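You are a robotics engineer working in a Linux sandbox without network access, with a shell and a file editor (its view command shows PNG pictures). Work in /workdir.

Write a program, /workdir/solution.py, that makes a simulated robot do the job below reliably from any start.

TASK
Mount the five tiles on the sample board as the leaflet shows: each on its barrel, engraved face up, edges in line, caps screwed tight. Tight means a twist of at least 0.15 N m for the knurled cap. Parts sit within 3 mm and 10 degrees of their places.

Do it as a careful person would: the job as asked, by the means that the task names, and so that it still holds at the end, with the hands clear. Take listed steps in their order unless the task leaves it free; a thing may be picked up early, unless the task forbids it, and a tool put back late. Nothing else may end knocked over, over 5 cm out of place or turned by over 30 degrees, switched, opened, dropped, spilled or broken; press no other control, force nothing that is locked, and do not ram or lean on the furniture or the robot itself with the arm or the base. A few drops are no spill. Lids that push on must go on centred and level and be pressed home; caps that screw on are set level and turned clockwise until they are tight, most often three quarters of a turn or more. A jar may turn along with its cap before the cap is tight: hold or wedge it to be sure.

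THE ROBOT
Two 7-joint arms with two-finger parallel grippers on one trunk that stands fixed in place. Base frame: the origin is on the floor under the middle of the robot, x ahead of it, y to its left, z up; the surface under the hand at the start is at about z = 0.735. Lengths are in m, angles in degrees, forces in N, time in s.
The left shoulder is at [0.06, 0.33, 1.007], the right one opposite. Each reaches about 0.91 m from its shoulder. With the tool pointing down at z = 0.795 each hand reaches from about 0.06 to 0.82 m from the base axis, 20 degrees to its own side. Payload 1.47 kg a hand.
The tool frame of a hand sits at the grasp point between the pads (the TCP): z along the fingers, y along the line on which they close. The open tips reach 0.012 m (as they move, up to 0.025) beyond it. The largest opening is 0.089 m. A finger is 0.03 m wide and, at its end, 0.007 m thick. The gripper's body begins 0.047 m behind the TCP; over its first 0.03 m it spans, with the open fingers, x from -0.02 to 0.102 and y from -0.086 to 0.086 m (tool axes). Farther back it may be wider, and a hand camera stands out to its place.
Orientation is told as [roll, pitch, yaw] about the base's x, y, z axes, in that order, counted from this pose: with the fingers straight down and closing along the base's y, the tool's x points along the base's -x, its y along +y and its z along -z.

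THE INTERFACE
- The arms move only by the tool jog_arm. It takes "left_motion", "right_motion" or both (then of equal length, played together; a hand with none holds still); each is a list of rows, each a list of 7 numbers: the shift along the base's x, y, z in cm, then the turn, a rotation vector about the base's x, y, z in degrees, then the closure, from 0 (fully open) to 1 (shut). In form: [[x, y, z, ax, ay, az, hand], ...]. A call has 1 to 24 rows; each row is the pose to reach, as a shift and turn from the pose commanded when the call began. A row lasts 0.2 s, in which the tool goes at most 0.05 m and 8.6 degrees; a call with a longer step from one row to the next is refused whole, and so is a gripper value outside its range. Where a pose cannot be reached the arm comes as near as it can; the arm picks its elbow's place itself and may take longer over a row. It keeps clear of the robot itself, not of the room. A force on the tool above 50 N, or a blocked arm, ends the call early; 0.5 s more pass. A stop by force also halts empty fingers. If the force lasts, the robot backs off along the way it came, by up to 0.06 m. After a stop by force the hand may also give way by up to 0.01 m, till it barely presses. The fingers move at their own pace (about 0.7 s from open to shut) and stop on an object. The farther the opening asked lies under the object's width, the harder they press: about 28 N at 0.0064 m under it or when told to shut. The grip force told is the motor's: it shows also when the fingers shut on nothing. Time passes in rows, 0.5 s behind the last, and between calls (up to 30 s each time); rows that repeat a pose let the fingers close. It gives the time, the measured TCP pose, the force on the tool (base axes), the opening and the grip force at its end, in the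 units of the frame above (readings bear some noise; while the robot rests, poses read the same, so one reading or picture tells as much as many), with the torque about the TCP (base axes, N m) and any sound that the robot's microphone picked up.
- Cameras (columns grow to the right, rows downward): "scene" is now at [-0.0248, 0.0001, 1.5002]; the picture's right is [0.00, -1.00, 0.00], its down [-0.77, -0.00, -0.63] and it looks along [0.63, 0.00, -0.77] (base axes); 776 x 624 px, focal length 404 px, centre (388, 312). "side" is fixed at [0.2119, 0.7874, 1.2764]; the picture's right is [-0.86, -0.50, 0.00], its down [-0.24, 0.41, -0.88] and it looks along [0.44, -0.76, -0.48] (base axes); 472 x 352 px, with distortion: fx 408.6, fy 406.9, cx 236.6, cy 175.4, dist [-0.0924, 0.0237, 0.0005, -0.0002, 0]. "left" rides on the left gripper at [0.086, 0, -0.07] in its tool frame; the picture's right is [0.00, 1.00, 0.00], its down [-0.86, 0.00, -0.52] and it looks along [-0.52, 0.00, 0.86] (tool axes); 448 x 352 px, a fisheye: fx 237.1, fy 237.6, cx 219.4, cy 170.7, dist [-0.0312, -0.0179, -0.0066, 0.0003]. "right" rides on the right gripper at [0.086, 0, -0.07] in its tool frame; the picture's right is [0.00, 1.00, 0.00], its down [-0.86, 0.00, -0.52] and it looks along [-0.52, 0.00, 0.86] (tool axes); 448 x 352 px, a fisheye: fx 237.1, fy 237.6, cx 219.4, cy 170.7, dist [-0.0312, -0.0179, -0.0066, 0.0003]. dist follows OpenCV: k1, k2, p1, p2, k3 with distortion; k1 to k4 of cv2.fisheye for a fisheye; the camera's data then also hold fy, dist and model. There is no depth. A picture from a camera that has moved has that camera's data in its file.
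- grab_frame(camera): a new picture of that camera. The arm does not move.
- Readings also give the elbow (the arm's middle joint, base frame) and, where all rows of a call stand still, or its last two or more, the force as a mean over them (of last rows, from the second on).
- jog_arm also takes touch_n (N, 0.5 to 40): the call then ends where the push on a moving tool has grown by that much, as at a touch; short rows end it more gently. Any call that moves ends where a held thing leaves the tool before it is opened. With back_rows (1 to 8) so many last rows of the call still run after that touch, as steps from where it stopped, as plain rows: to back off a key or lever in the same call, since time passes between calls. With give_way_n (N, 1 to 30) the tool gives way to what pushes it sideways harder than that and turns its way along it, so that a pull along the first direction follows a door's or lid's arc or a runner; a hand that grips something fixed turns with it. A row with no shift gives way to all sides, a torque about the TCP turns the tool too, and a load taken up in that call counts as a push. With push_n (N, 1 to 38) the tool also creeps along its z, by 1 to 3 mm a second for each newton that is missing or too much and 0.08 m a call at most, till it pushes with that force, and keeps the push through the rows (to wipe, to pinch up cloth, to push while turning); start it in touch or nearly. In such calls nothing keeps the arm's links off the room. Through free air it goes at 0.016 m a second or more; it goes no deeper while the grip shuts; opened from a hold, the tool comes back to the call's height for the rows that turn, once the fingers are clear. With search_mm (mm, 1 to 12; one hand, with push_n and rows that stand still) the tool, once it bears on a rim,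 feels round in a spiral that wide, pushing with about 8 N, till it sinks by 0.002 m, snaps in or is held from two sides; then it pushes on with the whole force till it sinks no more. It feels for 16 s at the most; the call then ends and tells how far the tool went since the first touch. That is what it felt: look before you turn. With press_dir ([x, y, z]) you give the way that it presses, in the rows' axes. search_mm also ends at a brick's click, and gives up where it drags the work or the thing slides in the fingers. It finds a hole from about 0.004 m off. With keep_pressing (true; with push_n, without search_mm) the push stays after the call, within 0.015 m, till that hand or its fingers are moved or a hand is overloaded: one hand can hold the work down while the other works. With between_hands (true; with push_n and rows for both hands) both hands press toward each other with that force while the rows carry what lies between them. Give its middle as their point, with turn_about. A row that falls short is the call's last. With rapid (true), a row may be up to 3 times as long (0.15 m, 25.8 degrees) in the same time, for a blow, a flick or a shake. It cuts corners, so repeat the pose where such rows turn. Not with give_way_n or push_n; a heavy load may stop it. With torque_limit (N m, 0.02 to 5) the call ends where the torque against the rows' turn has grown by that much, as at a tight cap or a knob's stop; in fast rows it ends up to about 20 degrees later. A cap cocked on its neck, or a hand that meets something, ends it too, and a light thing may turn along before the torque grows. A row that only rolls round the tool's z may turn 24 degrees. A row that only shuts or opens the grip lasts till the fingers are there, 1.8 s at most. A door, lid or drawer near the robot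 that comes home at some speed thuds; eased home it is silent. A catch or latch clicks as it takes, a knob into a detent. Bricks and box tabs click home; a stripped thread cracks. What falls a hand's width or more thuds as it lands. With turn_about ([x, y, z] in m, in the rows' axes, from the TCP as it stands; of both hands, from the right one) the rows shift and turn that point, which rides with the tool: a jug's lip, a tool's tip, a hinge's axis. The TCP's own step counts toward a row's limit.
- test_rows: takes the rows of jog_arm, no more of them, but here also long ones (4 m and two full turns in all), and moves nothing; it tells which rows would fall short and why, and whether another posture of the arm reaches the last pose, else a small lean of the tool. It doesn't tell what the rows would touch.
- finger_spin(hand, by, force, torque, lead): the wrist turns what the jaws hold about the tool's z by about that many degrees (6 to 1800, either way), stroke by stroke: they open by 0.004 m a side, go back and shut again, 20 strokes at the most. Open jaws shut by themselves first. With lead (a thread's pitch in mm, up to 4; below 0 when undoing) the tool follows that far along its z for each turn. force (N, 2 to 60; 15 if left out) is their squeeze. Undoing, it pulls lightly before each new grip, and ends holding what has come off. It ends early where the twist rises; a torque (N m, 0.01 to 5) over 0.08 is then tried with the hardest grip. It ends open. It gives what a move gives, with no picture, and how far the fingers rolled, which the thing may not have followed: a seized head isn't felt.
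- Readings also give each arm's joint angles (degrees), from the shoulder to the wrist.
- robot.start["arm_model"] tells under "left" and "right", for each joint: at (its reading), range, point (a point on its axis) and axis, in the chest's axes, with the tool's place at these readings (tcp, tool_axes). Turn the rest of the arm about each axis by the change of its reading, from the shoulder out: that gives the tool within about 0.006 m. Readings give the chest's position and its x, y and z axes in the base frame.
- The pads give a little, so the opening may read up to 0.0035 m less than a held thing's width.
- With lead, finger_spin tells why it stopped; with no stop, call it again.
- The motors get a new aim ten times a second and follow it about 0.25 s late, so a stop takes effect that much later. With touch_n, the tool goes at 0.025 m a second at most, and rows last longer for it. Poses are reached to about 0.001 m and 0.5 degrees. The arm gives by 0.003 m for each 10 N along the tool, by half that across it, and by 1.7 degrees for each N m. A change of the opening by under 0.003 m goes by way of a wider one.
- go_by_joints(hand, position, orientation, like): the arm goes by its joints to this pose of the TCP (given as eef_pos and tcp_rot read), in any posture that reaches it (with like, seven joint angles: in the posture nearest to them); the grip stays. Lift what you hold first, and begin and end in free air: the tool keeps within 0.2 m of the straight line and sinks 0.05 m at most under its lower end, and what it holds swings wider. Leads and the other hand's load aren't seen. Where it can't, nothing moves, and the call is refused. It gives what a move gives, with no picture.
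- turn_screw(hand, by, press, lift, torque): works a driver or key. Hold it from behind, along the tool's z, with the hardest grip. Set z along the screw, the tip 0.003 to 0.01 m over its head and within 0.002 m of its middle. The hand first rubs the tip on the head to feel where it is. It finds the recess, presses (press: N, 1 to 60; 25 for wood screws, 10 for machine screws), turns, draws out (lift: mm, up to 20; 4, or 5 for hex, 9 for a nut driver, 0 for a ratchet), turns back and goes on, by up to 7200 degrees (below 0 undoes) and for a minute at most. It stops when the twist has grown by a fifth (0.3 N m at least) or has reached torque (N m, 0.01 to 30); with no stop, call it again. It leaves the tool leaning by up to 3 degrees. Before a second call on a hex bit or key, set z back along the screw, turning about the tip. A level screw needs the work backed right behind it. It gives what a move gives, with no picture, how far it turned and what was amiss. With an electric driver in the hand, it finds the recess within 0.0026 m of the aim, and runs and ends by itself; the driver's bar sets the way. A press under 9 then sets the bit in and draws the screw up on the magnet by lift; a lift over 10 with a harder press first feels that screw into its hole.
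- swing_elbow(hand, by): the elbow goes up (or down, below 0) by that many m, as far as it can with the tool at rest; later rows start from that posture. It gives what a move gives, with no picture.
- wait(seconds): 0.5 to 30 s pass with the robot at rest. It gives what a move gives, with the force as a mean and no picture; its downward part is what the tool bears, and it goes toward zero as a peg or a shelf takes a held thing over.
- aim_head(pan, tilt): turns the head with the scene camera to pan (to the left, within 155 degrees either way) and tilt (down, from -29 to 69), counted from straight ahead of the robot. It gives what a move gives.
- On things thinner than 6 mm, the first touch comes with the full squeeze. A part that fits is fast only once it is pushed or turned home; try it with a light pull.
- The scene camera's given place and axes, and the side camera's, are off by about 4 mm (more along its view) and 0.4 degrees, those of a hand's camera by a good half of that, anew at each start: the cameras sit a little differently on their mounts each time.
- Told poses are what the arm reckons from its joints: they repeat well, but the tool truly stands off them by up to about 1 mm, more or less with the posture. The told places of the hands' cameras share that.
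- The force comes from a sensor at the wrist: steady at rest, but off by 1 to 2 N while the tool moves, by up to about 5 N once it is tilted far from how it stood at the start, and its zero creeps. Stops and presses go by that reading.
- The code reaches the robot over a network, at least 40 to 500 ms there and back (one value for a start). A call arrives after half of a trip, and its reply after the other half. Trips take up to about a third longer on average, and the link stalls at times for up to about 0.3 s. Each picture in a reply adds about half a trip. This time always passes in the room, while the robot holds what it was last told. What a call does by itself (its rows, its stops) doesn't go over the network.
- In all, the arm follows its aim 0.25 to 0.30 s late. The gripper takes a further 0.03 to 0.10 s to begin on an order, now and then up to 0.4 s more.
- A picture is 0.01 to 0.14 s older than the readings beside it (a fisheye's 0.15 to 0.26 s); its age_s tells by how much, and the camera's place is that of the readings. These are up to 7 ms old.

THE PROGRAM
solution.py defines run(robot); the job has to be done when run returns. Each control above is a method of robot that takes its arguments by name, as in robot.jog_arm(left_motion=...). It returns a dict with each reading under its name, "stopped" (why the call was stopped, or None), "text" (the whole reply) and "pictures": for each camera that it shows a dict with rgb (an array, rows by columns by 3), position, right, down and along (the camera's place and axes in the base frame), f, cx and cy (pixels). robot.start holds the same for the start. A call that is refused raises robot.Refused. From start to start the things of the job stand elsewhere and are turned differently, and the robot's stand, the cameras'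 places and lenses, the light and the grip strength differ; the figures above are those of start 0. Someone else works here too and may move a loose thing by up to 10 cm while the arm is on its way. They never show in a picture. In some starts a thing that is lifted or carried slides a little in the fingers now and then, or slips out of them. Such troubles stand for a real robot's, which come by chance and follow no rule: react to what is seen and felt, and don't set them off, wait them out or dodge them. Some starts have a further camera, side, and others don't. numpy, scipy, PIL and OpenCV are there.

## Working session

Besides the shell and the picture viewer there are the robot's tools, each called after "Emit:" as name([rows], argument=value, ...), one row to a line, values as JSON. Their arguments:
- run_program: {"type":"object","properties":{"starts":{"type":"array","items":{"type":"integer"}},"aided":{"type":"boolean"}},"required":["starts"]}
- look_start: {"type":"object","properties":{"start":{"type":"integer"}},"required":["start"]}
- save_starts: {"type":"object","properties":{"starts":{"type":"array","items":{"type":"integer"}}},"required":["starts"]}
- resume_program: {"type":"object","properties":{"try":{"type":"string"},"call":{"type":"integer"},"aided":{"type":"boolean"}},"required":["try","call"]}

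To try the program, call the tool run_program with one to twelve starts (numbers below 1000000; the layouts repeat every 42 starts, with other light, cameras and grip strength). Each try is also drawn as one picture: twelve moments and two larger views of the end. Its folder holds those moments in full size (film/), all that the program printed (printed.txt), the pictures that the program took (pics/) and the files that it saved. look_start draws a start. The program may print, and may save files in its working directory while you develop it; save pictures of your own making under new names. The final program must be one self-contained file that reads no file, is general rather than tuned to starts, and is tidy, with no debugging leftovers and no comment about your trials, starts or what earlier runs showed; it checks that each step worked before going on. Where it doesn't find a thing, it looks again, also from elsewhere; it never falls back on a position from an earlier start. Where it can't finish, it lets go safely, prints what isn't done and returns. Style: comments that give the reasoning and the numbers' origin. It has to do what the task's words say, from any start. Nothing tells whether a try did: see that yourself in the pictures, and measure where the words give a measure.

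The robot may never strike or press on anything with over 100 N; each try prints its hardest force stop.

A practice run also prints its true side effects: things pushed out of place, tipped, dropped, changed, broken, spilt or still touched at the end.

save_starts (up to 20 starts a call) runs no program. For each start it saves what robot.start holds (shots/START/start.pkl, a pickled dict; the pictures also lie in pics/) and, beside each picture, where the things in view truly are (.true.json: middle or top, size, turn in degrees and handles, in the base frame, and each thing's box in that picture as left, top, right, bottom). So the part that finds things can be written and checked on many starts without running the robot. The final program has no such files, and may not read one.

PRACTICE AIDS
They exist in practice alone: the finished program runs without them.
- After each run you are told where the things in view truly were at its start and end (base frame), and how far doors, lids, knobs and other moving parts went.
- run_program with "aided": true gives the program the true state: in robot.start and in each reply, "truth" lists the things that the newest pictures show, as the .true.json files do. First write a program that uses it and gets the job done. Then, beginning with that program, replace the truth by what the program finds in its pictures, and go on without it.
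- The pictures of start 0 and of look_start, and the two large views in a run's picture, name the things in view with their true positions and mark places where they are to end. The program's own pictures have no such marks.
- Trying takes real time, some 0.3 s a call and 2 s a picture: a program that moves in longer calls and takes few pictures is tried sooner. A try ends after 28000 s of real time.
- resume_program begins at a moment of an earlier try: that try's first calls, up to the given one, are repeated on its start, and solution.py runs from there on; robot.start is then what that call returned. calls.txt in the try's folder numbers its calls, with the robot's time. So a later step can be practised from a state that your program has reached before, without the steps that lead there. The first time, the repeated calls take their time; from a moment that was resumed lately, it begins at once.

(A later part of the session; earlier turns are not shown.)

```bash
cd /workdir; ls; wc -l src/*; cat build.sh; cat src/a_base.py src/d_arm.py
```

```text
__pycache__
build.sh
dev
leaf.py
lib.py
mont.py
pics
runs
shots
solution.py
src
src_v1
start0
summ.py
v
  166 src/a_base.py
   69 src/b_fit.py
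   45 src/b_prism.py
  215 src/c_see.py
   34 src/c_stray.py
  202 src/d_arm.py
  156 src/e_bench.py
  124 src/f_screw.py
  527 src/g_job.py
   22 src/z_dbg.py
 1560 total
cd /workdir; cat src/[a-g]_*.py src/z_dbg.py $1 > solution.py; python3 -m py_compile solution.py; cat src/[a-g]_*.py src/z_dbg.py > lib.py; python3 -m pyflakes solution.py 2>/dev/null | head
import copy

import cv2
import numpy as np
from scipy import ndimage as ndi
from scipy.optimize import least_squares
from scipy.spatial.transform import Rotation

TABLE = 0.735
BOARD_TOP = TABLE + 0.014
BOARD_HALF = np.array([0.170, 0.068])
STUDS = {"white": (-0.1247, -0.009), "beige": (0.0, -0.009), "black": (0.1247, -0.009),
         "red": (-0.06235, 0.027), "teal": (0.06235, 0.027)}
TILES = tuple(STUDS)
HEIGHT = {"short barrel": 0.014, "tall barrel": 0.028, "cap": 0.014, None: 0.028, **dict.fromkeys(TILES, 0.008)}
WIDTH = {"short barrel": 0.024, "tall barrel": 0.024, "cap": 0.022, None: 0.024, **dict.fromkeys(TILES, 0.054)}
UP = np.array([0.0, 0.0, 1.0])


def wrap(angle, period=360.0):
    return (angle + period / 2) % period - period / 2


def direction(angle):
    a = np.radians(angle)
    return np.stack([np.cos(a), np.sin(a)], -1)


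def azimuth(vector):
    return np.degrees(np.arctan2(vector[1], vector[0]))


def turned(points, angle):
    c, s = direction(angle)
    return np.asarray(points, float) @ np.array([[c, s], [-s, c]])


def placed(points, pose):
    """Points of a thing's own frame in the base frame; pose is x, y, yaw."""
    return turned(points, pose[2]) + np.asarray(pose[:2])


def at_height(xy, z):
    xy = np.asarray(xy, float)
    return np.concatenate([xy, np.broadcast_to(z, xy.shape[:-1])[..., None]], -1)


def norm(v):
    return np.linalg.norm(v, axis=-1)


def polygon_outline(sides, step):
    """Points and outward normals along sides given as (normal angle, distance, half length)."""
    points, normals = [], []
    for angle, distance, half in sides:
        for t in np.linspace(-half, half, int(2 * half / step) + 1):
            points.append(turned([distance, t], angle))
            normals.append(direction(angle))
    return np.array(points), np.array(normals)


def circle_outline(radius):
    normals = direction(np.arange(0, 360, 7.5))
    return radius * normals, normals


BOARD_OUTLINE = polygon_outline([(0, 0.170, 0.054), (180, 0.170, 0.054),
                                 (90, 0.068, 0.156), (270, 0.068, 0.156)], 0.004)
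TILE_OUTLINE = polygon_outline([(a, 0.027, 0.013) for a in range(30, 360, 60)], 0.002)


class View:
    def __init__(self, picture, fix=np.zeros(6)):
        self.rgb = np.asarray(picture["rgb"], np.float32)
        u, _, vt = np.linalg.svd(np.column_stack([picture[k] for k in ("right", "down", "along")]))
        self.told_axes, self.told_place = u @ vt, np.array(picture["position"], float)
        self.focal = np.array([picture["f"], picture.get("fy", picture["f"])])
        self.centre = np.array([picture["cx"], picture["cy"]])
        self.fisheye = picture["dist"] if picture.get("model") == "fisheye" else None
        self.usable = np.zeros(self.rgb.shape[:2], np.float32)
        self.usable[3:-3, 3:-3] = 1
        if self.fisheye is not None:
            rows, columns = np.indices(self.usable.shape)
            self.usable[(rows > 295) | (np.hypot(columns - self.centre[0], rows - self.centre[1]) > 220)] = 0
        self.crests = {}
        self.correct(fix)

    def correct(self, fix):
        self.place = self.told_place + self.told_axes @ fix[:3]
        self.axes = self.told_axes @ Rotation.from_rotvec(fix[3:]).as_matrix()

    def project(self, points):
        q = (np.asarray(points) - self.place) @ self.axes
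        if self.fisheye is None:
            return q[..., :2] / np.maximum(q[..., 2:], 1e-3) * self.focal + self.centre
        r = norm(q[..., :2]) + 1e-12
        t = np.minimum(np.arctan2(r, q[..., 2]), 1.4)
        bent = t * np.polyval([*self.fisheye[::-1], 1], t * t)
        return q[..., :2] * (bent / r)[..., None] * self.focal + self.centre

    def sample(self, points):
        return self.pixels(self.project(points))

    def pixels(self, uv):
        flat = uv.astype(np.float32).reshape(-1, uv.shape[-2], 2)
        rgb, usable = (cv2.remap(image, flat[..., 0], flat[..., 1], cv2.INTER_LINEAR)
                       for image in (self.rgb, self.usable))
        return rgb.reshape(*uv.shape[:-1], 3), usable.reshape(uv.shape[:-1]) > 0.99

    def hide(self, points):
        hull = cv2.convexHull(np.round(self.project(points)).astype(np.int32))
        cv2.fillConvexPoly(self.usable, hull, 0)
        self.crests.clear()

    def edges(self, blur):
        """The picture's edge field, thinned to the crests of the edges, with the usable mask as third layer."""
        if blur not in self.crests:
            (cos, sin), power = edge_field(self.rgb, self.usable > 0, blur)
            crest = np.sqrt(power / (ndi.maximum_filter(power, 5) + 1e-9))
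            self.crests[blur] = np.dstack([cos * crest, sin * crest, self.usable]).astype(np.float32)
        return self.crests[blur]


def shades(rgb):
    """Brightness, warmth (red over blue) and greenness, as logarithms."""
    r, g, b = np.moveaxis(np.log(rgb + 8), -1, 0)
    return np.stack([(r + g + b) / 3, r - b, g - (r + b) / 2], -1)


def edge_field(rgb, usable, blur):
    """Edge strength from 0 to 1, split by the cosine and sine of twice the edge normal's angle."""
    smooth = cv2.GaussianBlur(shades(rgb) * np.float32([0.7, 1, 1]), (0, 0), blur)
    gy, gx = np.gradient(smooth, axis=(0, 1))
    power = (gx * gx + gy * gy).sum(-1)
    inner = ndi.binary_erosion(usable, iterations=3)
    floor = 8 * np.median(power[inner]) + 1e-4 if inner.any() else 1
    return [(e.sum(-1) * inner / (power + floor)).astype(np.float32) for e in (gx * gx - gy * gy, 2 * gx * gy)], power


class Plan:
    def __init__(self, view, centre, half, step, z, blur=1.0):
        self.step = step
        n = np.round(np.broadcast_to(half, 2) / step).astype(int)
        self.xy = np.stack(np.meshgrid(*[centre[i] + step * np.arange(-n[i], n[i] + 1) for i in (0, 1)]), -1)
        self.rgb, self.usable = view.sample(at_height(self.xy, z))
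        self.edges, _ = edge_field(self.rgb, self.usable, blur)

    def match(self, outline, yaws=(0,)):
        best = np.full(self.usable.shape, -1, np.float32)
        best_yaw = np.zeros(self.usable.shape)
        n = int(norm(outline[0]).max() / self.step) + 2
        for yaw in yaws:
            points, normals = turned(outline[0], yaw), turned(outline[1], yaw)
            column, row = (np.round(points / self.step).astype(int) + n).T
            score = 0
            for edges, weight in zip(self.edges, (normals[:, 0] ** 2 - normals[:, 1] ** 2, 2 * normals.prod(1))):
                kernel = np.zeros((2 * n + 1, 2 * n + 1), np.float32)
                np.add.at(kernel, (row, column), weight / len(points))
                score = score + cv2.filter2D(edges, -1, kernel, borderType=cv2.BORDER_CONSTANT)
            best_yaw[score > best] = yaw
            best = np.maximum(best, score)
        return best, best_yaw

    def peaks(self, score, least, apart):
        top = (score >= least) & (score == ndi.maximum_filter(score, 2 * int(apart / self.step) + 1))
        return sorted(zip(*np.nonzero(top)), key=lambda i: -score[i])


SHOULDER = {"left": np.array([0.06, 0.33, 1.007]), "right": np.array([0.06, -0.33, 1.007])}
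WIDEST = 0.0887
TRAVEL = 0.836
AIM = 0.865
LEANS = range(0, 46, 3)
TIPPING = {False: (-10, 70), True: (-22, 80)}


class Setback(Exception):
    """A step went wrong in a way that calls for looking again and another attempt."""


class Slip(Setback):
    """A part has left the fingers somewhere between two points."""

    def __init__(self, kind, start, end):
        super().__init__(f"the {kind} has slipped out of the fingers")
        self.kind, self.path = kind, np.linspace(start[:2], end[:2], 3)


def tool_axes(heading, lean):
    """Heading is the way the camera side points; a lean lifts that side and points the fingers outward."""
    return Rotation.from_euler("yz", [-lean, heading], degrees=True).as_matrix() @ np.diag([1.0, -1.0, -1.0])


def tip_length(width):
    """How far the fingertips reach beyond the TCP: the fingers swing on 55 mm links."""
    return np.sqrt(0.055 ** 2 - (width / 2 - 0.0089) ** 2) - 0.030


def grip_offset(kind, heading, lean):
    """From the middle of a part's underside to the TCP that holds it."""
    along = -0.008 * min(max(lean / 15, -lean / 10), 1) if lean >= 0 or kind not in TILES else 0.006
    sine = np.sin(np.radians(lean))
    height = 0.002 + 0.015 * abs(sine) + along * sine
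    return height * UP - tool_axes(heading, lean) @ (along, 0, tip_length(WIDTH[kind]))


def hand_points(width):
    """Corners of the fingers, the gripper's body and the camera, in the tool frame."""
    tip, half = tip_length(width), width / 2
    rows = [(x, half + out, tip - up) for x in (-0.015, 0, 0.015)
            for out, up in ((0, 0), (0.007, 0), (0.012, 0.015), (0.022, 0.04))]
    rows += [(x, half + 0.042, -0.047) for x in (-0.02, 0.02)]
    rows += [(0.105, 0.025, -0.047), (0.115, 0.025, -0.09), (0.05, 0.06, -0.11)]
    rows += [(-0.05, y, z) for y in (0.012, 0.035, 0.05) for z in np.arange(-0.09, -0.26, -0.02)]
    return np.array([(x, side * y, z) for x, y, z in rows for side in (-1, 1)])


class Arm:
    def __init__(self, robot, side):
        self.robot, self.side, self.shoulder = robot, side, SHOULDER[side]
        self.reply = robot.start
        self.closure = 0.0
        self.camera_fix = np.zeros(6)
        self.parked = False
        self.held = self.offset = self.gripped = None
        self.aim = self.position

    def read(self, name):
        return np.array(self.reply[f"{self.side}_{name}"], float)

    @property
    def position(self):
        return self.read("eef_pos")

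    @property
    def axes(self):
        return Rotation.from_euler("xyz", self.read("tcp_rot"), degrees=True).as_matrix() @ tool_axes(180, 0)

    @property
    def heading(self):
        return np.degrees(np.arctan2(self.axes[0, 1], -self.axes[1, 1]))

    @property
    def lean(self):
        return np.degrees(np.arcsin(self.axes[2, 0]))

    @property
    def width(self):
        return float(self.read("gripper_width"))

    def bearing(self, point):
        return azimuth(point[:2] - self.shoulder[:2])

    def reaches(self, position, heading, lean):
        z = tool_axes(heading, lean)[:, 2]
        wrist = position - 0.247 * z - self.shoulder
        along = wrist @ z
        return np.hypot(norm(wrist - along * z) - 0.076, along) <= 0.640

    def can_grip(self, kind, xy, heading, lean):
        """Whether the arm reaches a part at this spot, from the table up to the travel height."""
        offset = grip_offset(kind, heading, lean)
        return all(self.reaches(np.r_[xy + offset[:2], z], heading, lean) for z in (TABLE + offset[2], TRAVEL + 0.005))

    def least_lean(self, kind, xy, swing=0):
        """The least lean with which the arm reaches a spot, turned by `swing` from its bearing; None if none does."""
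        return next((lean for lean in LEANS if self.can_grip(kind, xy, self.bearing(xy) + swing, lean)), None)

    def jog(self, rows, **options):
        """Rows of a shift in m and a turn in degrees; returns why the call was stopped, if it was."""
        start, self.aim = self.position, self.aim + rows[-1][:3]
        rows = [[*(100 * np.array(row[:3], float)).tolist(), *map(float, row[3:]), self.closure] for row in rows]
        self.reply = self.robot.jog_arm(**{f"{self.side}_motion": rows}, **options)
        self.parked = False
        lag = self.position - self.aim
        if self.reply["stopped"] or "out of reach" in self.reply["text"] or {"push_n", "turn_about"} & set(options):
            self.aim = self.position
        elif norm(self.read("wrist_force")) < 2 and norm(lag) < 0.002:
            self.aim = self.aim + 0.2 * lag
        note(self, 'jog', len(rows), options)  #DBG
        if self.held and self.width < self.gripped - 0.005:
            part, self.held = self.held, None
            raise Slip(part.kind, start, self.position)
        return self.reply["stopped"]

    def way(self, position, heading=None, lean=None, step=0.045):
        """The positions and axes, one per row, on the straight way to a pose."""
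        heading0, lean0 = self.heading, self.lean
        heading, lean = heading0 if heading is None else heading, lean0 if lean is None else lean
        bearing0, bearing = self.bearing(self.aim), self.bearing(position)
        turn = wrap(heading - bearing) - wrap(heading0 - bearing0) + bearing - bearing0
        count = int(max(norm(position - self.aim) / step, np.hypot(turn, lean - lean0) / 7.8)) + 1
        return [(self.aim + t * (position - self.aim), tool_axes(heading0 + t * turn, lean0 + t * (lean - lean0)))
                for t in np.arange(1, count + 1) / count]

    def glide(self, position, heading=None, lean=None, step=0.045, rest=0, **options):
        poses = self.way(position, heading, lean, step)
        poses += poses[-1:] * rest
        for first in range(0, len(poses), 22):
            rows = [[*(place - self.aim), *Rotation.from_matrix(axes @ self.axes.T).as_rotvec(degrees=True)]
                    for place, axes in poses[first:first + 22]]
            if self.jog(rows, **options):
                break
        return self.reply["stopped"]

    def go(self, position, heading=None, lean=None, rest=0):
        """A move through free air, which has to arrive."""
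        for _ in range(3):
            stopped = self.glide(position, heading, lean, rest=rest)
            if not stopped and norm(self.position - position) > 0.0025:
                stopped = self.jog([np.zeros(6)] * 3)
            if stopped:
                raise Setback(f"the {self.side} arm was stopped: {stopped}")
            if norm(self.position - position) <= 0.0025:
                return
            self.aim = self.position
        raise Setback(f"the {self.side} arm fell short")

    def rise(self, z=TRAVEL):
        if self.position[2] < z - 0.003:
            self.go(np.r_[self.aim[:2], z])

    def touch_down(self, position, force, step=0.005):
        """A slow move that ends at a touch; returns whether there was one."""
        return bool(self.glide(position, step=step, touch_n=force))

    def set_opening(self, width):
        self.closure = float(np.clip(1 - width / WIDEST, 0, 1))

    def grip(self, width):
        self.set_opening(width)
        self.jog([np.zeros(6)])

    def take(self, part, width):
        """Shuts the fingers on a part that is this wide between them."""
        self.grip(0)
        if not width - 0.004 < self.width < width + 0.003:
            raise Setback(f"the fingers did not close on the {part.kind}")
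        self.held, self.gripped = part, self.width
        self.offset = (at_height(part.xy, part.foot) - self.position) @ self.axes * (1, 0, 1)

    def let_go(self):
        self.held = None
        self.grip(min(self.width + 0.012, WIDEST))

    def park(self):
        if self.parked:
            return
        sign = np.sign(self.shoulder[1])
        self.rise()
        self.go(np.r_[self.position[:2] - 0.08 * direction(self.bearing(self.position)), max(self.position[2], 0.93)])
        self.reply = self.robot.go_by_joints(hand=self.side, position=[0.25, 0.52 * sign, 1.0],
                                             orientation=[0, 0, -90 * sign], like=[-45, -35, 0, 140, 0, 75, 45])
        note(self, 'park')  #DBG
        self.aim, self.parked = self.position, True

    def view(self):
        """A picture from the hand's camera, without the fingers and what they hold."""
        view = View(self.robot.grab_frame(camera=self.side)["pictures"][self.side], self.camera_fix)
        half, tip = self.width / 2, tip_length(self.width)
        for side in (-1, 1):
            corners = [(x, side * (half + out), z) for x in (-0.017, 0.017)
                       for out, z in ((0, tip + 0.002), (0.013, tip + 0.002), (0, -0.05), (0.04, -0.05))]
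            view.hide(self.position + np.array(corners) @ self.axes.T)
        if self.held:
            *xy, foot = self.position + self.axes @ self.offset
            view.hide(Part(self.held.kind, xy, self.heading, foot).hull())
        return view
```

```bash
cd /workdir; cat src/g_job.py
```

```text
STEPS = ([("short barrel", stud) for stud in FRONT] + [("tall barrel", stud) for stud in BACK]
         + [(stud, stud) for stud in TILES] + [("cap", stud) for stud in TILES])


class Missing(Exception):
    """A part is nowhere to be found within reach."""


class Job:
    def __init__(self, robot):
        self.robot = robot
        self.arms = [Arm(robot, "right"), Arm(robot, "left")]
        self.bench = Bench()
        self.screwings = {stud: Screwing(self.bench, stud) for stud in STUDS}
        self.stale = True               # the board has to be found anew
        self.slip = None                # a slip that has not been cleared up yet
        self.missed = []                # places of failed grips on dropped parts
        self.cap_top = np.array([1.0, 0, 0])    # the way that a lying cap's closed end is taken to look

    # ---- moving about

    def nearest_arm(self, point):
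        return min(self.arms, key=lambda arm: norm(point[:2] - arm.shoulder[:2]))

    def travel(self, arm, position, heading, lean):
        """Goes over the table at a safe height, by a way nearer to the robot if the leaflet is in the straight one."""
        for other in self.arms:
            if other is not arm:
                other.park()
        arm.rise()
        hand = hand_points(WIDEST)
        if self.bench.survey and any(self.bench.leaflet_gap(place + hand @ axes.T).min() < 0.005
                                     for place, axes in arm.way(position, heading, lean)[:-1]):
            dbg('DETOUR')  #DBG
            for end, turn in ((arm.position, ()), (position, (heading, lean))):
                nearer = np.clip(norm(end[:2] - arm.shoulder[:2]) - 0.5, 0, 0.15)
                arm.go(end - at_height(nearer * direction(arm.bearing(end)), 0), *turn)
        arm.go(position, heading, lean, rest=1)

    # ---- looking

    def take_stock(self):
        bench = self.bench
        for arm in self.arms:
            arm.park()
        for pan, tilt in ((None, None), (8, 52), (-5, 45), (20, 58)):
            if pan is not None:
                self.robot.aim_head(pan=pan, tilt=tilt)
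            view = View(self.robot.grab_frame(camera="scene")["pictures"]["scene"])
            board = Survey(view).find_board() if self.stale else bench.board
            if board is not None:
                break
        else:
            raise Setback("the board is not to be seen")
        if self.stale:
            bench.board = board
            for arm in [arm for arm in self.arms if not arm.camera_fix.any()] or [self.nearest_arm(board)]:
                self.measure_board(arm)
        Fit([view], BOARD_OUTLINE, bench.board, BOARD_TOP, (0.025, 0.008, 0.004),
            (0, 0, 0, 0, 0, 0.004, 0.004, 0.008, 0.007, 0.007, 0.007), True)
        survey = Survey(view)
        survey.map_room(bench.board)
        bench.survey, self.stale = survey, False
        bench.enter([p for p in survey.find_parts(bench.board)
                     if self.nearest_arm(p.xy).least_lean(p.kind, p.xy) is not None], 0.025)
        dbg('stock', bench.board, survey.leaflet, [(p.kind, p.xy) for p in bench.loose])  #DBG

    def board_view(self, view):
        for part in self.bench.on_studs():
            if part.kind in TILES:
                view.hide(part.hull())
        return view

    def measure_board(self, arm):
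        start = self.bench.board
        arm.set_opening(WIDEST)
        bearing = arm.bearing(start)
        distance = min(norm(start[:2] - arm.shoulder[:2]), 0.66)
        views = []
        for swing in (-80, 0, 80) if arm.side == "right" else (80, 0, -80):
            spot = arm.shoulder[:2] + distance * direction(bearing) - 0.04 * direction(bearing + swing)
            self.travel(arm, at_height(spot, 0.88), bearing + swing, 0)
            views.append(self.board_view(arm.view()))
        for view in views:
            view.correct(np.zeros(6))
        plan = Plan(views[1], start[:2], 0.23, 0.002, BOARD_TOP)
        score, yaw = plan.match(BOARD_OUTLINE, start[2] + np.arange(-3, 3.1, 1.5))
        i = np.unravel_index(np.argmax(np.where(norm(plan.xy - start[:2]) < 0.04, score, -1)), score.shape)
        fit = Fit(views, BOARD_OUTLINE, [*plan.xy[i], yaw[i]], BOARD_TOP, (0.012, 0.005, 0.002),
                  (0.02, 0.02, 5, 0.0002, 0, 0.003, 0.003, 0.005, 0.005, 0.005, 0.005), True)
        dbg('calib', arm.side, fit.pose, fit.fix * 1e3, fit.seen, fit.agree)  #DBG
        if fit.agree < 0.7 or fit.seen < 80:
            raise Setback("the board is not where the head camera showed it")
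        arm.camera_fix = fit.fix
        self.bench.board = fit.pose + (0, 0, 180 * (sum(lettering_in_front(view, fit.pose) for view in views) < 0))

    def look_at_stud(self, arm, kind, stud, lean):
        """Hovers by a stud and brings the board's pose up to date; returns the view and the turn to mount with."""
        bench = self.bench
        turn = bench.mounting_turn(arm, kind, stud, lean)
        heading, xy = bench.board[2] + turn, bench.stud(stud)
        self.travel(arm, at_height(xy - 0.03 * direction(heading) - 0.02 * direction(arm.bearing(xy)), AIM), heading, lean)
        view = arm.view()
        fit = Fit([self.board_view(copy.deepcopy(view))], BOARD_OUTLINE, bench.board, BOARD_TOP, (0.008, 0.004, 0.002),
                  (0.004, 0.004, 2, 0.0002, 0.0005), True)
        dbg('track', (fit.pose - bench.board) * (1e3, 1e3, 1), 'raised', fit.raised * 1e3, fit.seen, fit.agree, fit.doubt * 1e3)  #DBG
        if fit.agree < 0.7 or fit.seen < 30:
            self.stale = True
            raise Setback("the board has moved")
        bench.board = fit.pose
        return view, turn

    def inspect(self, arm, part, leans=LEANS):
        """Looks at a listed part from two places and ends over it; returns the part that truly stands there."""
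        bench = self.bench
        gap, heading, lean = bench.best_grip(arm, part, leans)
        if gap is None:
            bench.loose.remove(part)
            return None
        arm.set_opening(WIDTH[part.kind] + 0.012)
        over = part.xy + grip_offset(part.kind, heading, lean)[:2]
        views = []
        for xy, z in ((over - 0.04 * (direction(heading) + direction(arm.bearing(over))), AIM), (over, TRAVEL)):
            self.travel(arm, at_height(xy, z), heading, lean)
            views.append(arm.view())
        seen = bench.parts_in(views, part.xy, 0.10)
        rec('inspect', centre=part.xy, fix=arm.camera_fix, board=bench.board, seen=[(p.kind, p.xy, p.yaw, p.axis[2]) for p in seen], heading=heading, lean=lean)  #DBG
        found = min(seen, key=lambda p: norm(p.xy - part.xy), default=None)
        bench.loose.remove(part)
        if found and norm(found.xy - part.xy) < 0.028 and found.axis[2] > 0:
            found.sure = True
        else:
            found = None
            bench.unclear.append(Part(None, part.xy))
            self.missed.append(part.xy)
        bench.enter([p for p in seen if p.axis[2] > 0])
        dbg('look', part.kind, part.xy, '->', found and (found.kind, (found.xy - part.xy) * 1e3), [(p.kind, p.xy) for p in seen if p is not found])  #DBG
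        return found

    # ---- picking up and putting down

    def pick(self, arm, part, leans):
        """Picks up a standing part; returns the lean used, or None if it turns out not to be there."""
        kind = part.kind
        for _ in range(4):
            if self.failures(part.xy) >= 2:
                self.rescue(kind, self.set_right(part))
                return None
            expected, part = part, self.inspect(arm, part, leans)
            if part is None or part.kind != kind:
                return None
            gap, heading, lean = self.bench.best_grip(arm, part, leans)
            if gap is None:
                return None
            if norm(part.xy - expected.xy) < 0.015 and abs(wrap(heading - arm.heading)) < 45 and abs(lean - arm.lean) < 7:
                break
        tcp = at_height(part.xy, TABLE) + grip_offset(kind, heading, lean)
        dbg('pick', arm.side, kind, 'gap', gap, 'swing', wrap(heading - arm.bearing(part.xy)), 'lean', lean)  #DBG
        if gap < 0.001:
            self.rescue(kind, self.set_right(part))
            return None
        arm.go(tcp + 0.05 * UP, heading, lean)
        self.missed.append(part.xy)
        if arm.touch_down(tcp, 5) and arm.position[2] > tcp[2] + 0.002:
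            raise Setback(f"the fingers met something beside the {kind}")
        arm.take(part, WIDTH[kind])
        self.missed = [xy for xy in self.missed if norm(xy - part.xy) > 0.012]
        self.bench.loose.remove(part)
        arm.rise()
        return lean

    def put_down(self, arm, xy, heading, lean):
        part, axes = arm.held, tool_axes(heading, lean)
        over = xy - (axes @ arm.offset)[:2]
        lowest = TABLE - (hand_points(arm.width)[:24] @ axes[2]).min()
        self.travel(arm, at_height(over, TRAVEL), heading, lean)
        arm.glide(at_height(over, lowest + 0.04), step=0.02)
        arm.touch_down(at_height(over, lowest - 0.001), 5, step=0.004)
        dbg('put down', part.kind, xy, 'lean', lean, 'above', (arm.position[2] - lowest) * 1e3)  #DBG
        if arm.position[2] > lowest + max(HEIGHT[part.kind] - 0.002, 0.013):
            self.bench.unclear.append(Part(None, xy))
            raise Setback("something lies on the spot")
        self.bench.loose.append(Part(part.kind, xy, heading))
        arm.let_go()
        arm.rise()

    def fetch(self, kind, stud, takers, lean):
        """Ends with a part of this kind in one of the hands that can mount it at this lean; returns that arm."""
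        bench, goal = self.bench, self.bench.stud(stud)
        searches = self.searches(kind)
        for _ in range(150):
            options = []
            for part in bench.loose:
                if part.kind == kind or (kind not in TILES and part.kind not in TILES and not part.sure):
                    gaps = {arm: bench.best_grip(arm, part, [lean])[0] for arm in takers}
                    direct = [arm for arm, gap in gaps.items() if gap is not None and gap > 0.002]
                    arm = min(direct, key=lambda a: a.parked) if direct else self.nearest_arm(part.xy)
                    cost = 3 * (part.kind != kind) + (not direct) + 0.3 * arm.parked + norm(part.xy - goal)
                    options.append((cost, part, arm, bool(direct)))
            if not options:
                if not next(searches, False):
                    break
                continue
            _, part, arm, direct = min(options, key=lambda option: option[0])
            if part.kind != kind:
                self.inspect(arm, part)
                continue
            used = self.pick(arm, part, [lean] if direct else LEANS)
            if used is not None and direct:
                return arm
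            if used is not None:
                xy = bench.free_spot(arm.held, goal, lambda xy: arm.can_grip(kind, xy, arm.bearing(xy), used) and any(
                    taker.can_grip(kind, xy + 0.01 * direction(taker.bearing(xy)), taker.bearing(xy) + 32, lean)
                    for taker in takers))
                self.put_down(arm, xy, arm.bearing(xy), used)
        raise Missing(f"no {kind} is to be found")

    # ---- parts that have gone astray

    def board_spots(self):
        return list(placed([(-0.125, 0), (0, 0), (0.125, 0)], self.bench.board))

    def searches(self, kind):
        """Ever wider searches for a part; the caller sees after each one whether that has turned up."""
        bench = self.bench
        for wider in (False, True):
            if wider:
                bench.loose = []
                self.take_stock()
                yield True
            while bench.unclear:
                place = bench.unclear[-1]
                self.rescue(kind, place.xy)
                bench.unclear = [p for p in bench.unclear if norm(p.xy - place.xy) > 0.04]
                yield True
        grid = np.mgrid[0.43:1:0.15, -0.6:0.75:0.15].reshape(2, -1).T
        grid = grid[(bench.survey.at(bench.survey.to_edge, grid) > -0.05) & (board_distance(grid, bench.board) > 0)]
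        for xy in self.board_spots() + sorted(grid, key=lambda xy: xy[0] + 0.5 * abs(xy[1] - bench.board[1])):
            self.rescue(kind, xy)
            yield True

    def clear_up(self):
        """Makes sure that a part that has slipped does not stay on the board."""
        kind, path = self.slip.kind, self.slip.path
        spots = self.board_spots()
        for xy in path:
            if min(norm(xy - spots)) > 0.09:
                spots.append(xy)
        if not any(self.rescue(kind, xy) for xy in sorted(spots, key=lambda xy: norm(xy - path[1]))):
            self.take_stock()
        self.slip = None

    def rescue(self, kind, xy):
        """Looks round a spot for a part that lies amiss and stands it on the table; tells whether there was one."""
        for attempt in range(7):
            stray = self.examine(kind, xy)
            if stray is None:
                return attempt > 0
            xy = self.set_right(stray)
        return True

    def examine(self, kind, xy):
        """Lists the parts that stand round a spot, from three views; returns one of this kind that lies amiss."""
        bench, arm = self.bench, self.nearest_arm(xy)
        heading, views = arm.bearing(xy), []
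        for ahead, aside in ((0, 0.06), (0, -0.06), (0.025, 0)):
            for lean in range(12, 50, 6):
                place = at_height(xy + turned((ahead - 0.033 - 0.0024 * lean, aside), heading), AIM)
                hand = place + hand_points(WIDEST) @ tool_axes(heading, lean).T
                if arm.reaches(place, heading, lean) and bench.leaflet_gap(hand).min() > 0.02:
                    arm.set_opening(WIDEST)
                    self.travel(arm, place, heading, lean)
                    views.append(arm.view())
                    break
        if len(views) < 2:
            return None
        dbg('EXAMINE', kind, xy, len(views))  #DBG
        rec('examine', kind=kind, centre=xy, fix=arm.camera_fix, board=bench.board, mounted=list(bench.mounted), n=len(views))  #DBG

        def alike(part):
            return (part.kind in TILES) == (kind in TILES)

        def untried(xy):
            return self.failures(xy) < 5

        standing = bench.parts_in(views, xy, 0.1)
        bench.enter([p for p in standing if p.axis[2] > 0])
        for part in standing:
            if part.axis[2] < 0 and alike(part) and untried(part.xy):
                return Part(kind, part.xy, part.yaw, axis=part.axis)
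        on_studs = bench.on_studs()
        for part in filter(alike, standing + on_studs):
            if not any(norm(p.xy - part.xy) < 0.001 and p.kind in TILES and p.foot > part.foot for p in on_studs):
                for view in views:
                    view.hide(part.hull())

        def allowed(middles):
            place = middles[:, :2]
            free = bench.gaps(middles, on_studs) > (0.001 if kind in TILES else 0.003)
            for tile in bench.loose:
                if tile.kind in TILES and tile.kind != kind and alike(tile):
                    free &= norm(place - tile.xy) > 0.015
            return free & untried(place) & (bench.survey.at(bench.survey.to_edge, place) > -0.025)

        stray = find_stray(views, kind, xy, 0.09, allowed, bench.bears)
        if stray and kind not in TILES and abs(stray.axis[2]) < 0.85:
            toward = self.cap_top if kind == "cap" else np.r_[direction(heading), 0]
            stray.axis = stray.axis * np.copysign(1, stray.axis[:2] @ toward[:2])
            stray.yaw = azimuth(stray.axis)
        elif stray:
            stray.axis = stray.axis * np.sign(stray.axis[2])
        return stray

    def failures(self, xy):
        return sum(norm(xy - place) < 0.012 for place in self.missed)

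    def drag_out(self, part):
        """Slides a part out from between its neighbours, with the shut fingertips pressed lightly on it."""
        bench, arm = self.bench, self.nearest_arm(part.xy)
        self.missed.append(part.xy)
        way = bench.way_out(part)
        heading = arm.bearing(part.xy) + wrap(azimuth(way) - arm.bearing(part.xy), 180)
        lean = next((lean for lean in LEANS if arm.can_grip(part.kind, part.xy + way / 2, heading, lean)), None)
        if lean is None:
            raise Setback(f"the {part.kind} lies out of reach")
        tips = at_height(part.xy + 0.15 * way, part.foot)
        tcp = tips - tool_axes(heading, lean) @ (-0.015 * (lean > 0), 0, tip_length(0))
        arm.set_opening(0)
        self.travel(arm, at_height(tcp[:2], TRAVEL + 0.005), heading, lean)
        touched = arm.touch_down(tcp + 0.002 * UP, 2.5, step=0.004)
        dbg('DRAG', part.kind, part.xy, part.foot, part.axis, 'way', way, 'touched', touched, (arm.position[2] - tcp[2]) * 1e3)  #DBG
        if touched:
            arm.jog([[*(t * way), 0, 0, 0, 0] for t in np.linspace(0.1, 1, 10)], push_n=3, press_dir=[0, 0, -1])
            dbg('  dragged', (arm.position - tcp) * 1e3, arm.read('wrist_force'))  #DBG
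        arm.rise()
        return part.xy + way / 2

    def grasp(self, part):
        """Grips a part that lies anywhere in any attitude, another way after each failure; returns arm and lean."""
        grips, failures = self.bench.awkward_grips(self.arms, part), self.failures(part.xy)
        self.missed.append(part.xy)
        if not grips:
            raise Setback(f"the {part.kind} lies out of reach")
        gap, arm, tcp, heading, lean, width = grips[failures // 2 % len(grips)]
        dbg('GRASP', arm.side, part.kind, part.xy, part.foot, part.axis, 'swing', wrap(heading - arm.bearing(part.xy)), 'lean', lean, 'width', width, 'gap', gap)  #DBG
        arm.set_opening(width + 0.014)
        self.travel(arm, at_height(tcp[:2], TRAVEL + 0.005), heading, lean)
        if arm.touch_down(tcp, 4):
            dbg('  touch above', (arm.position[2] - tcp[2]) * 1e3)  #DBG
            if arm.position[2] > tcp[2] + 0.008:
                raise Setback(f"the fingers met something beside the {part.kind}")
            arm.go(arm.position + 0.0015 * UP)
        self.missed.append(part.xy)
        arm.take(part, width)
        self.missed = [xy for xy in self.missed if norm(xy - part.xy) > 0.012]
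        return arm, lean

    def set_right(self, stray):
        """Puts a stray on a free spot of the table, tipping it over if the grip allows that; returns the spot."""
        bench, kind = self.bench, stray.kind
        bench.loose, bench.unclear = ([p for p in parts if norm(p.xy - stray.xy) > 0.02] for parts in (bench.loose, bench.unclear))
        hemmed_in = all(gap <= 0 for gap, *_ in bench.awkward_grips(self.arms, stray))
        if (self.failures(stray.xy) + hemmed_in) % 2:
            return self.drag_out(stray)
        arm, lean = self.grasp(stray)
        axis = stray.axis @ arm.axes
        swing = np.clip(wrap(arm.heading - stray.yaw), -100, 100) if abs(stray.axis[2]) < 0.85 else 0
        tipping = TIPPING[kind in TILES]
        lean = tipping[1] if lean < 0 else lean
        arm.rise()

        def suits(xy):
            heading = arm.bearing(xy) + swing
            tcp = at_height(xy, TABLE) + grip_offset(kind, heading, lean)
            return (norm(xy - arm.shoulder[:2]) > 0.42 and arm.can_grip(kind, xy, arm.bearing(xy), tipping[0])
                    and arm.can_grip(kind, xy, heading, lean) and bench.clearance(tcp, heading, lean, WIDTH[kind]) > 0.005)

        xy = bench.free_spot(stray, stray.xy, suits)
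        heading = arm.bearing(xy) + swing
        self.put_down(arm, xy, heading, lean)
        self.cap_top = tool_axes(heading, lean) @ axis
        if lean == tipping[1]:
            arm.park()
        return xy

    # ---- mounting

    def set_on(self, arm, stud, lean):
        """Lowers the held part onto its stud."""
        bench, kind = self.bench, arm.held.kind
        tip, seat = tip_height(stud), seat_height(kind, stud)

        def tcp(z):
            return at_height(bench.stud(stud), z) - tool_axes(heading, lean) @ arm.offset

        def underside():
            return (arm.position + arm.axes @ arm.offset)[2]

        for _ in range(3):
            _, turn = self.look_at_stud(arm, kind, stud, lean)
            heading = bench.board[2] + turn
            arm.go(tcp(tip + max(HEIGHT[kind], 0.016)), heading, lean)
            if not arm.touch_down(tcp(tip + 0.004), 6):
                arm.touch_down(tcp(tip - 0.006), 6, step=0.0015)
            dbg('INSERT', kind, stud, 'sink', (tip - underside()) * 1e3, 'err', (arm.position - tcp(tip))[:2] * 1e3, arm.read('wrist_force'))  #DBG
            if underside() > tip - (0.0025 if kind == "cap" else 0.004):
                arm.jog([np.zeros(6)] * 3, push_n=5, search_mm=4, press_dir=[0, 0, -1])
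                dbg('SEARCH sink', (tip - underside()) * 1e3, 'err', (arm.position - tcp(tip))[:2] * 1e3, 'relative', turned((arm.position - tcp(tip))[:2] * 1e3, -heading))  #DBG
            if kind != "cap" and underside() < tip - 0.003:
                for force in (3, 6):
                    if underside() > seat + 0.0015:
                        arm.touch_down(arm.position + (seat - 0.002 - underside()) * UP, force, step=0.004)
                dbg('SEAT', kind, stud, (underside() - seat) * 1e3)  #DBG
            if underside() < tip - (0.0025 if kind == "cap" else 0.008):
                bench.mounted.append((kind, stud))
                return
        raise Setback(f"the {kind} does not go onto its stud")

    def seen_seated(self, arm, kind, stud, lean):
        """How clearly a barrel's or tile's outline shows where it should sit, and by how much a tile is turned."""
        view, _ = self.look_at_stud(arm, kind, stud, lean)
        part, prism = self.bench.seated(kind, stud), Prism(kind)
        offsets = np.mgrid[-3:3.1:0.75, -3:3.1:0.75, :1, :1, :1, -30:30:1.5 if kind in TILES else 60].reshape(6, -1).T
        scores = prism.score([view], np.r_[part.xy, part.top - prism.half, 0, 0, part.yaw] + offsets * (1e-3, 1e-3, 0, 0, 0, 1))
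        dbg('SEEN', kind, stud, scores.max(), offsets[scores.argmax()])  #DBG
        return scores.max(), offsets[scores.argmax(), 5] * (kind in TILES)

    def straighten(self, stud, error):
        tile = self.bench.seated(stud, stud)
        tile.yaw += error
        arm, lean = self.grasp(tile)
        arm.held, heading = None, arm.heading - error
        arm.glide(at_height(tile.xy, tile.foot) - tool_axes(heading, lean) @ arm.offset, heading, lean, rest=1)
        arm.let_go()

    def mount(self, kind, stud):
        bench, screwing = self.bench, self.screwings[stud]
        if self.stale:
            self.take_stock()
        if self.slip:
            self.clear_up()
        takers, lean = bench.mounting_leans(self.arms, kind, stud)
        arm = min(takers, key=lambda arm: arm.parked)
        if (kind, stud) not in bench.mounted:
            arm = self.fetch(kind, stud, takers, lean)
            self.set_on(arm, stud, lean)
        if kind == "cap" and not screwing.tight:
            self.approach_cap(arm, stud, lean).tighten()
        if arm.closure == 1:
            arm.let_go()
        score, error = self.seen_seated(arm, stud if kind == "cap" else kind, stud, lean)
        if kind != "cap" and score < 0.45:
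            bench.mounted.remove((kind, stud))
            raise Slip(kind, bench.stud(stud), bench.stud(stud))
        if abs(error) > 5 and score > 0.45:
            if kind == "cap":
                self.approach_cap(arm, stud, lean).loosen()
                arm.let_go()
            self.straighten(stud, error)
            raise Setback(f"the {stud} tile had turned out of line")

    def approach_cap(self, arm, stud, lean):
        screwing = self.screwings[stud]
        if not arm.held:
            arm.set_opening(WIDTH["cap"] + 0.012)
            self.look_at_stud(arm, "cap", stud, lean)
        holding = bool(arm.held)
        screwing.begin(arm, lean)
        if not holding:
            arm.go(np.r_[screwing.grip_place()[:2], TRAVEL])
            if arm.touch_down(screwing.grip_place(), 5):
                raise Setback("the fingers met something beside the cap")
        return screwing

    def recover(self):
        """Leaves both hands empty and above the work."""
        for arm in self.arms:
            if arm.parked:
                continue
            if not arm.held:
                arm.let_go()
            arm.rise()
            if arm.held:
                kind, lean = arm.held.kind, round(arm.lean)
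                xy = self.bench.free_spot(arm.held, arm.position[:2], lambda xy: arm.can_grip(kind, xy, arm.bearing(xy), lean))
                self.put_down(arm, xy, arm.bearing(xy), lean)
            arm.park()

    def attempt(self, action, *arguments):
        """Tells whether an action went through; a setback is reported and a slip is kept in mind."""
        try:
            action(*arguments)
        except (Setback, self.robot.Refused) as why:
            dbg('SETBACK', why)  #DBG
            print("Setback:", why)
            self.slip = why if isinstance(why, Slip) else self.slip
            return False
        return True

    def carry_out(self, step):
        for _ in range(15):
            dbg('STEP', step)  #DBG
            if self.attempt(self.mount, *step):
                return True
            if not any(self.attempt(self.recover) for _ in range(4)):
                break
        return False


def run(robot):
    robot = Spy(robot)  #DBG
    job, left = Job(robot), list(STEPS)
    hook(job)  #DBG
    try:
        while left and job.carry_out(left[0]):
            left.pop(0)
    except Missing as why:
        print("Giving up:", why)
    except Exception:  #DBG
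        import traceback; traceback.print_exc(file=__import__('sys').stdout)  #DBG
    for arm in job.arms:
        any(job.attempt(arm.park) for _ in range(3))
    robot.grab_frame(camera="scene")  #DBG
    print("Not done: " + ", ".join(f"{kind} on the {stud} tile's stud" for kind, stud in left) if left else "All done.")
    finish()  #DBG
```

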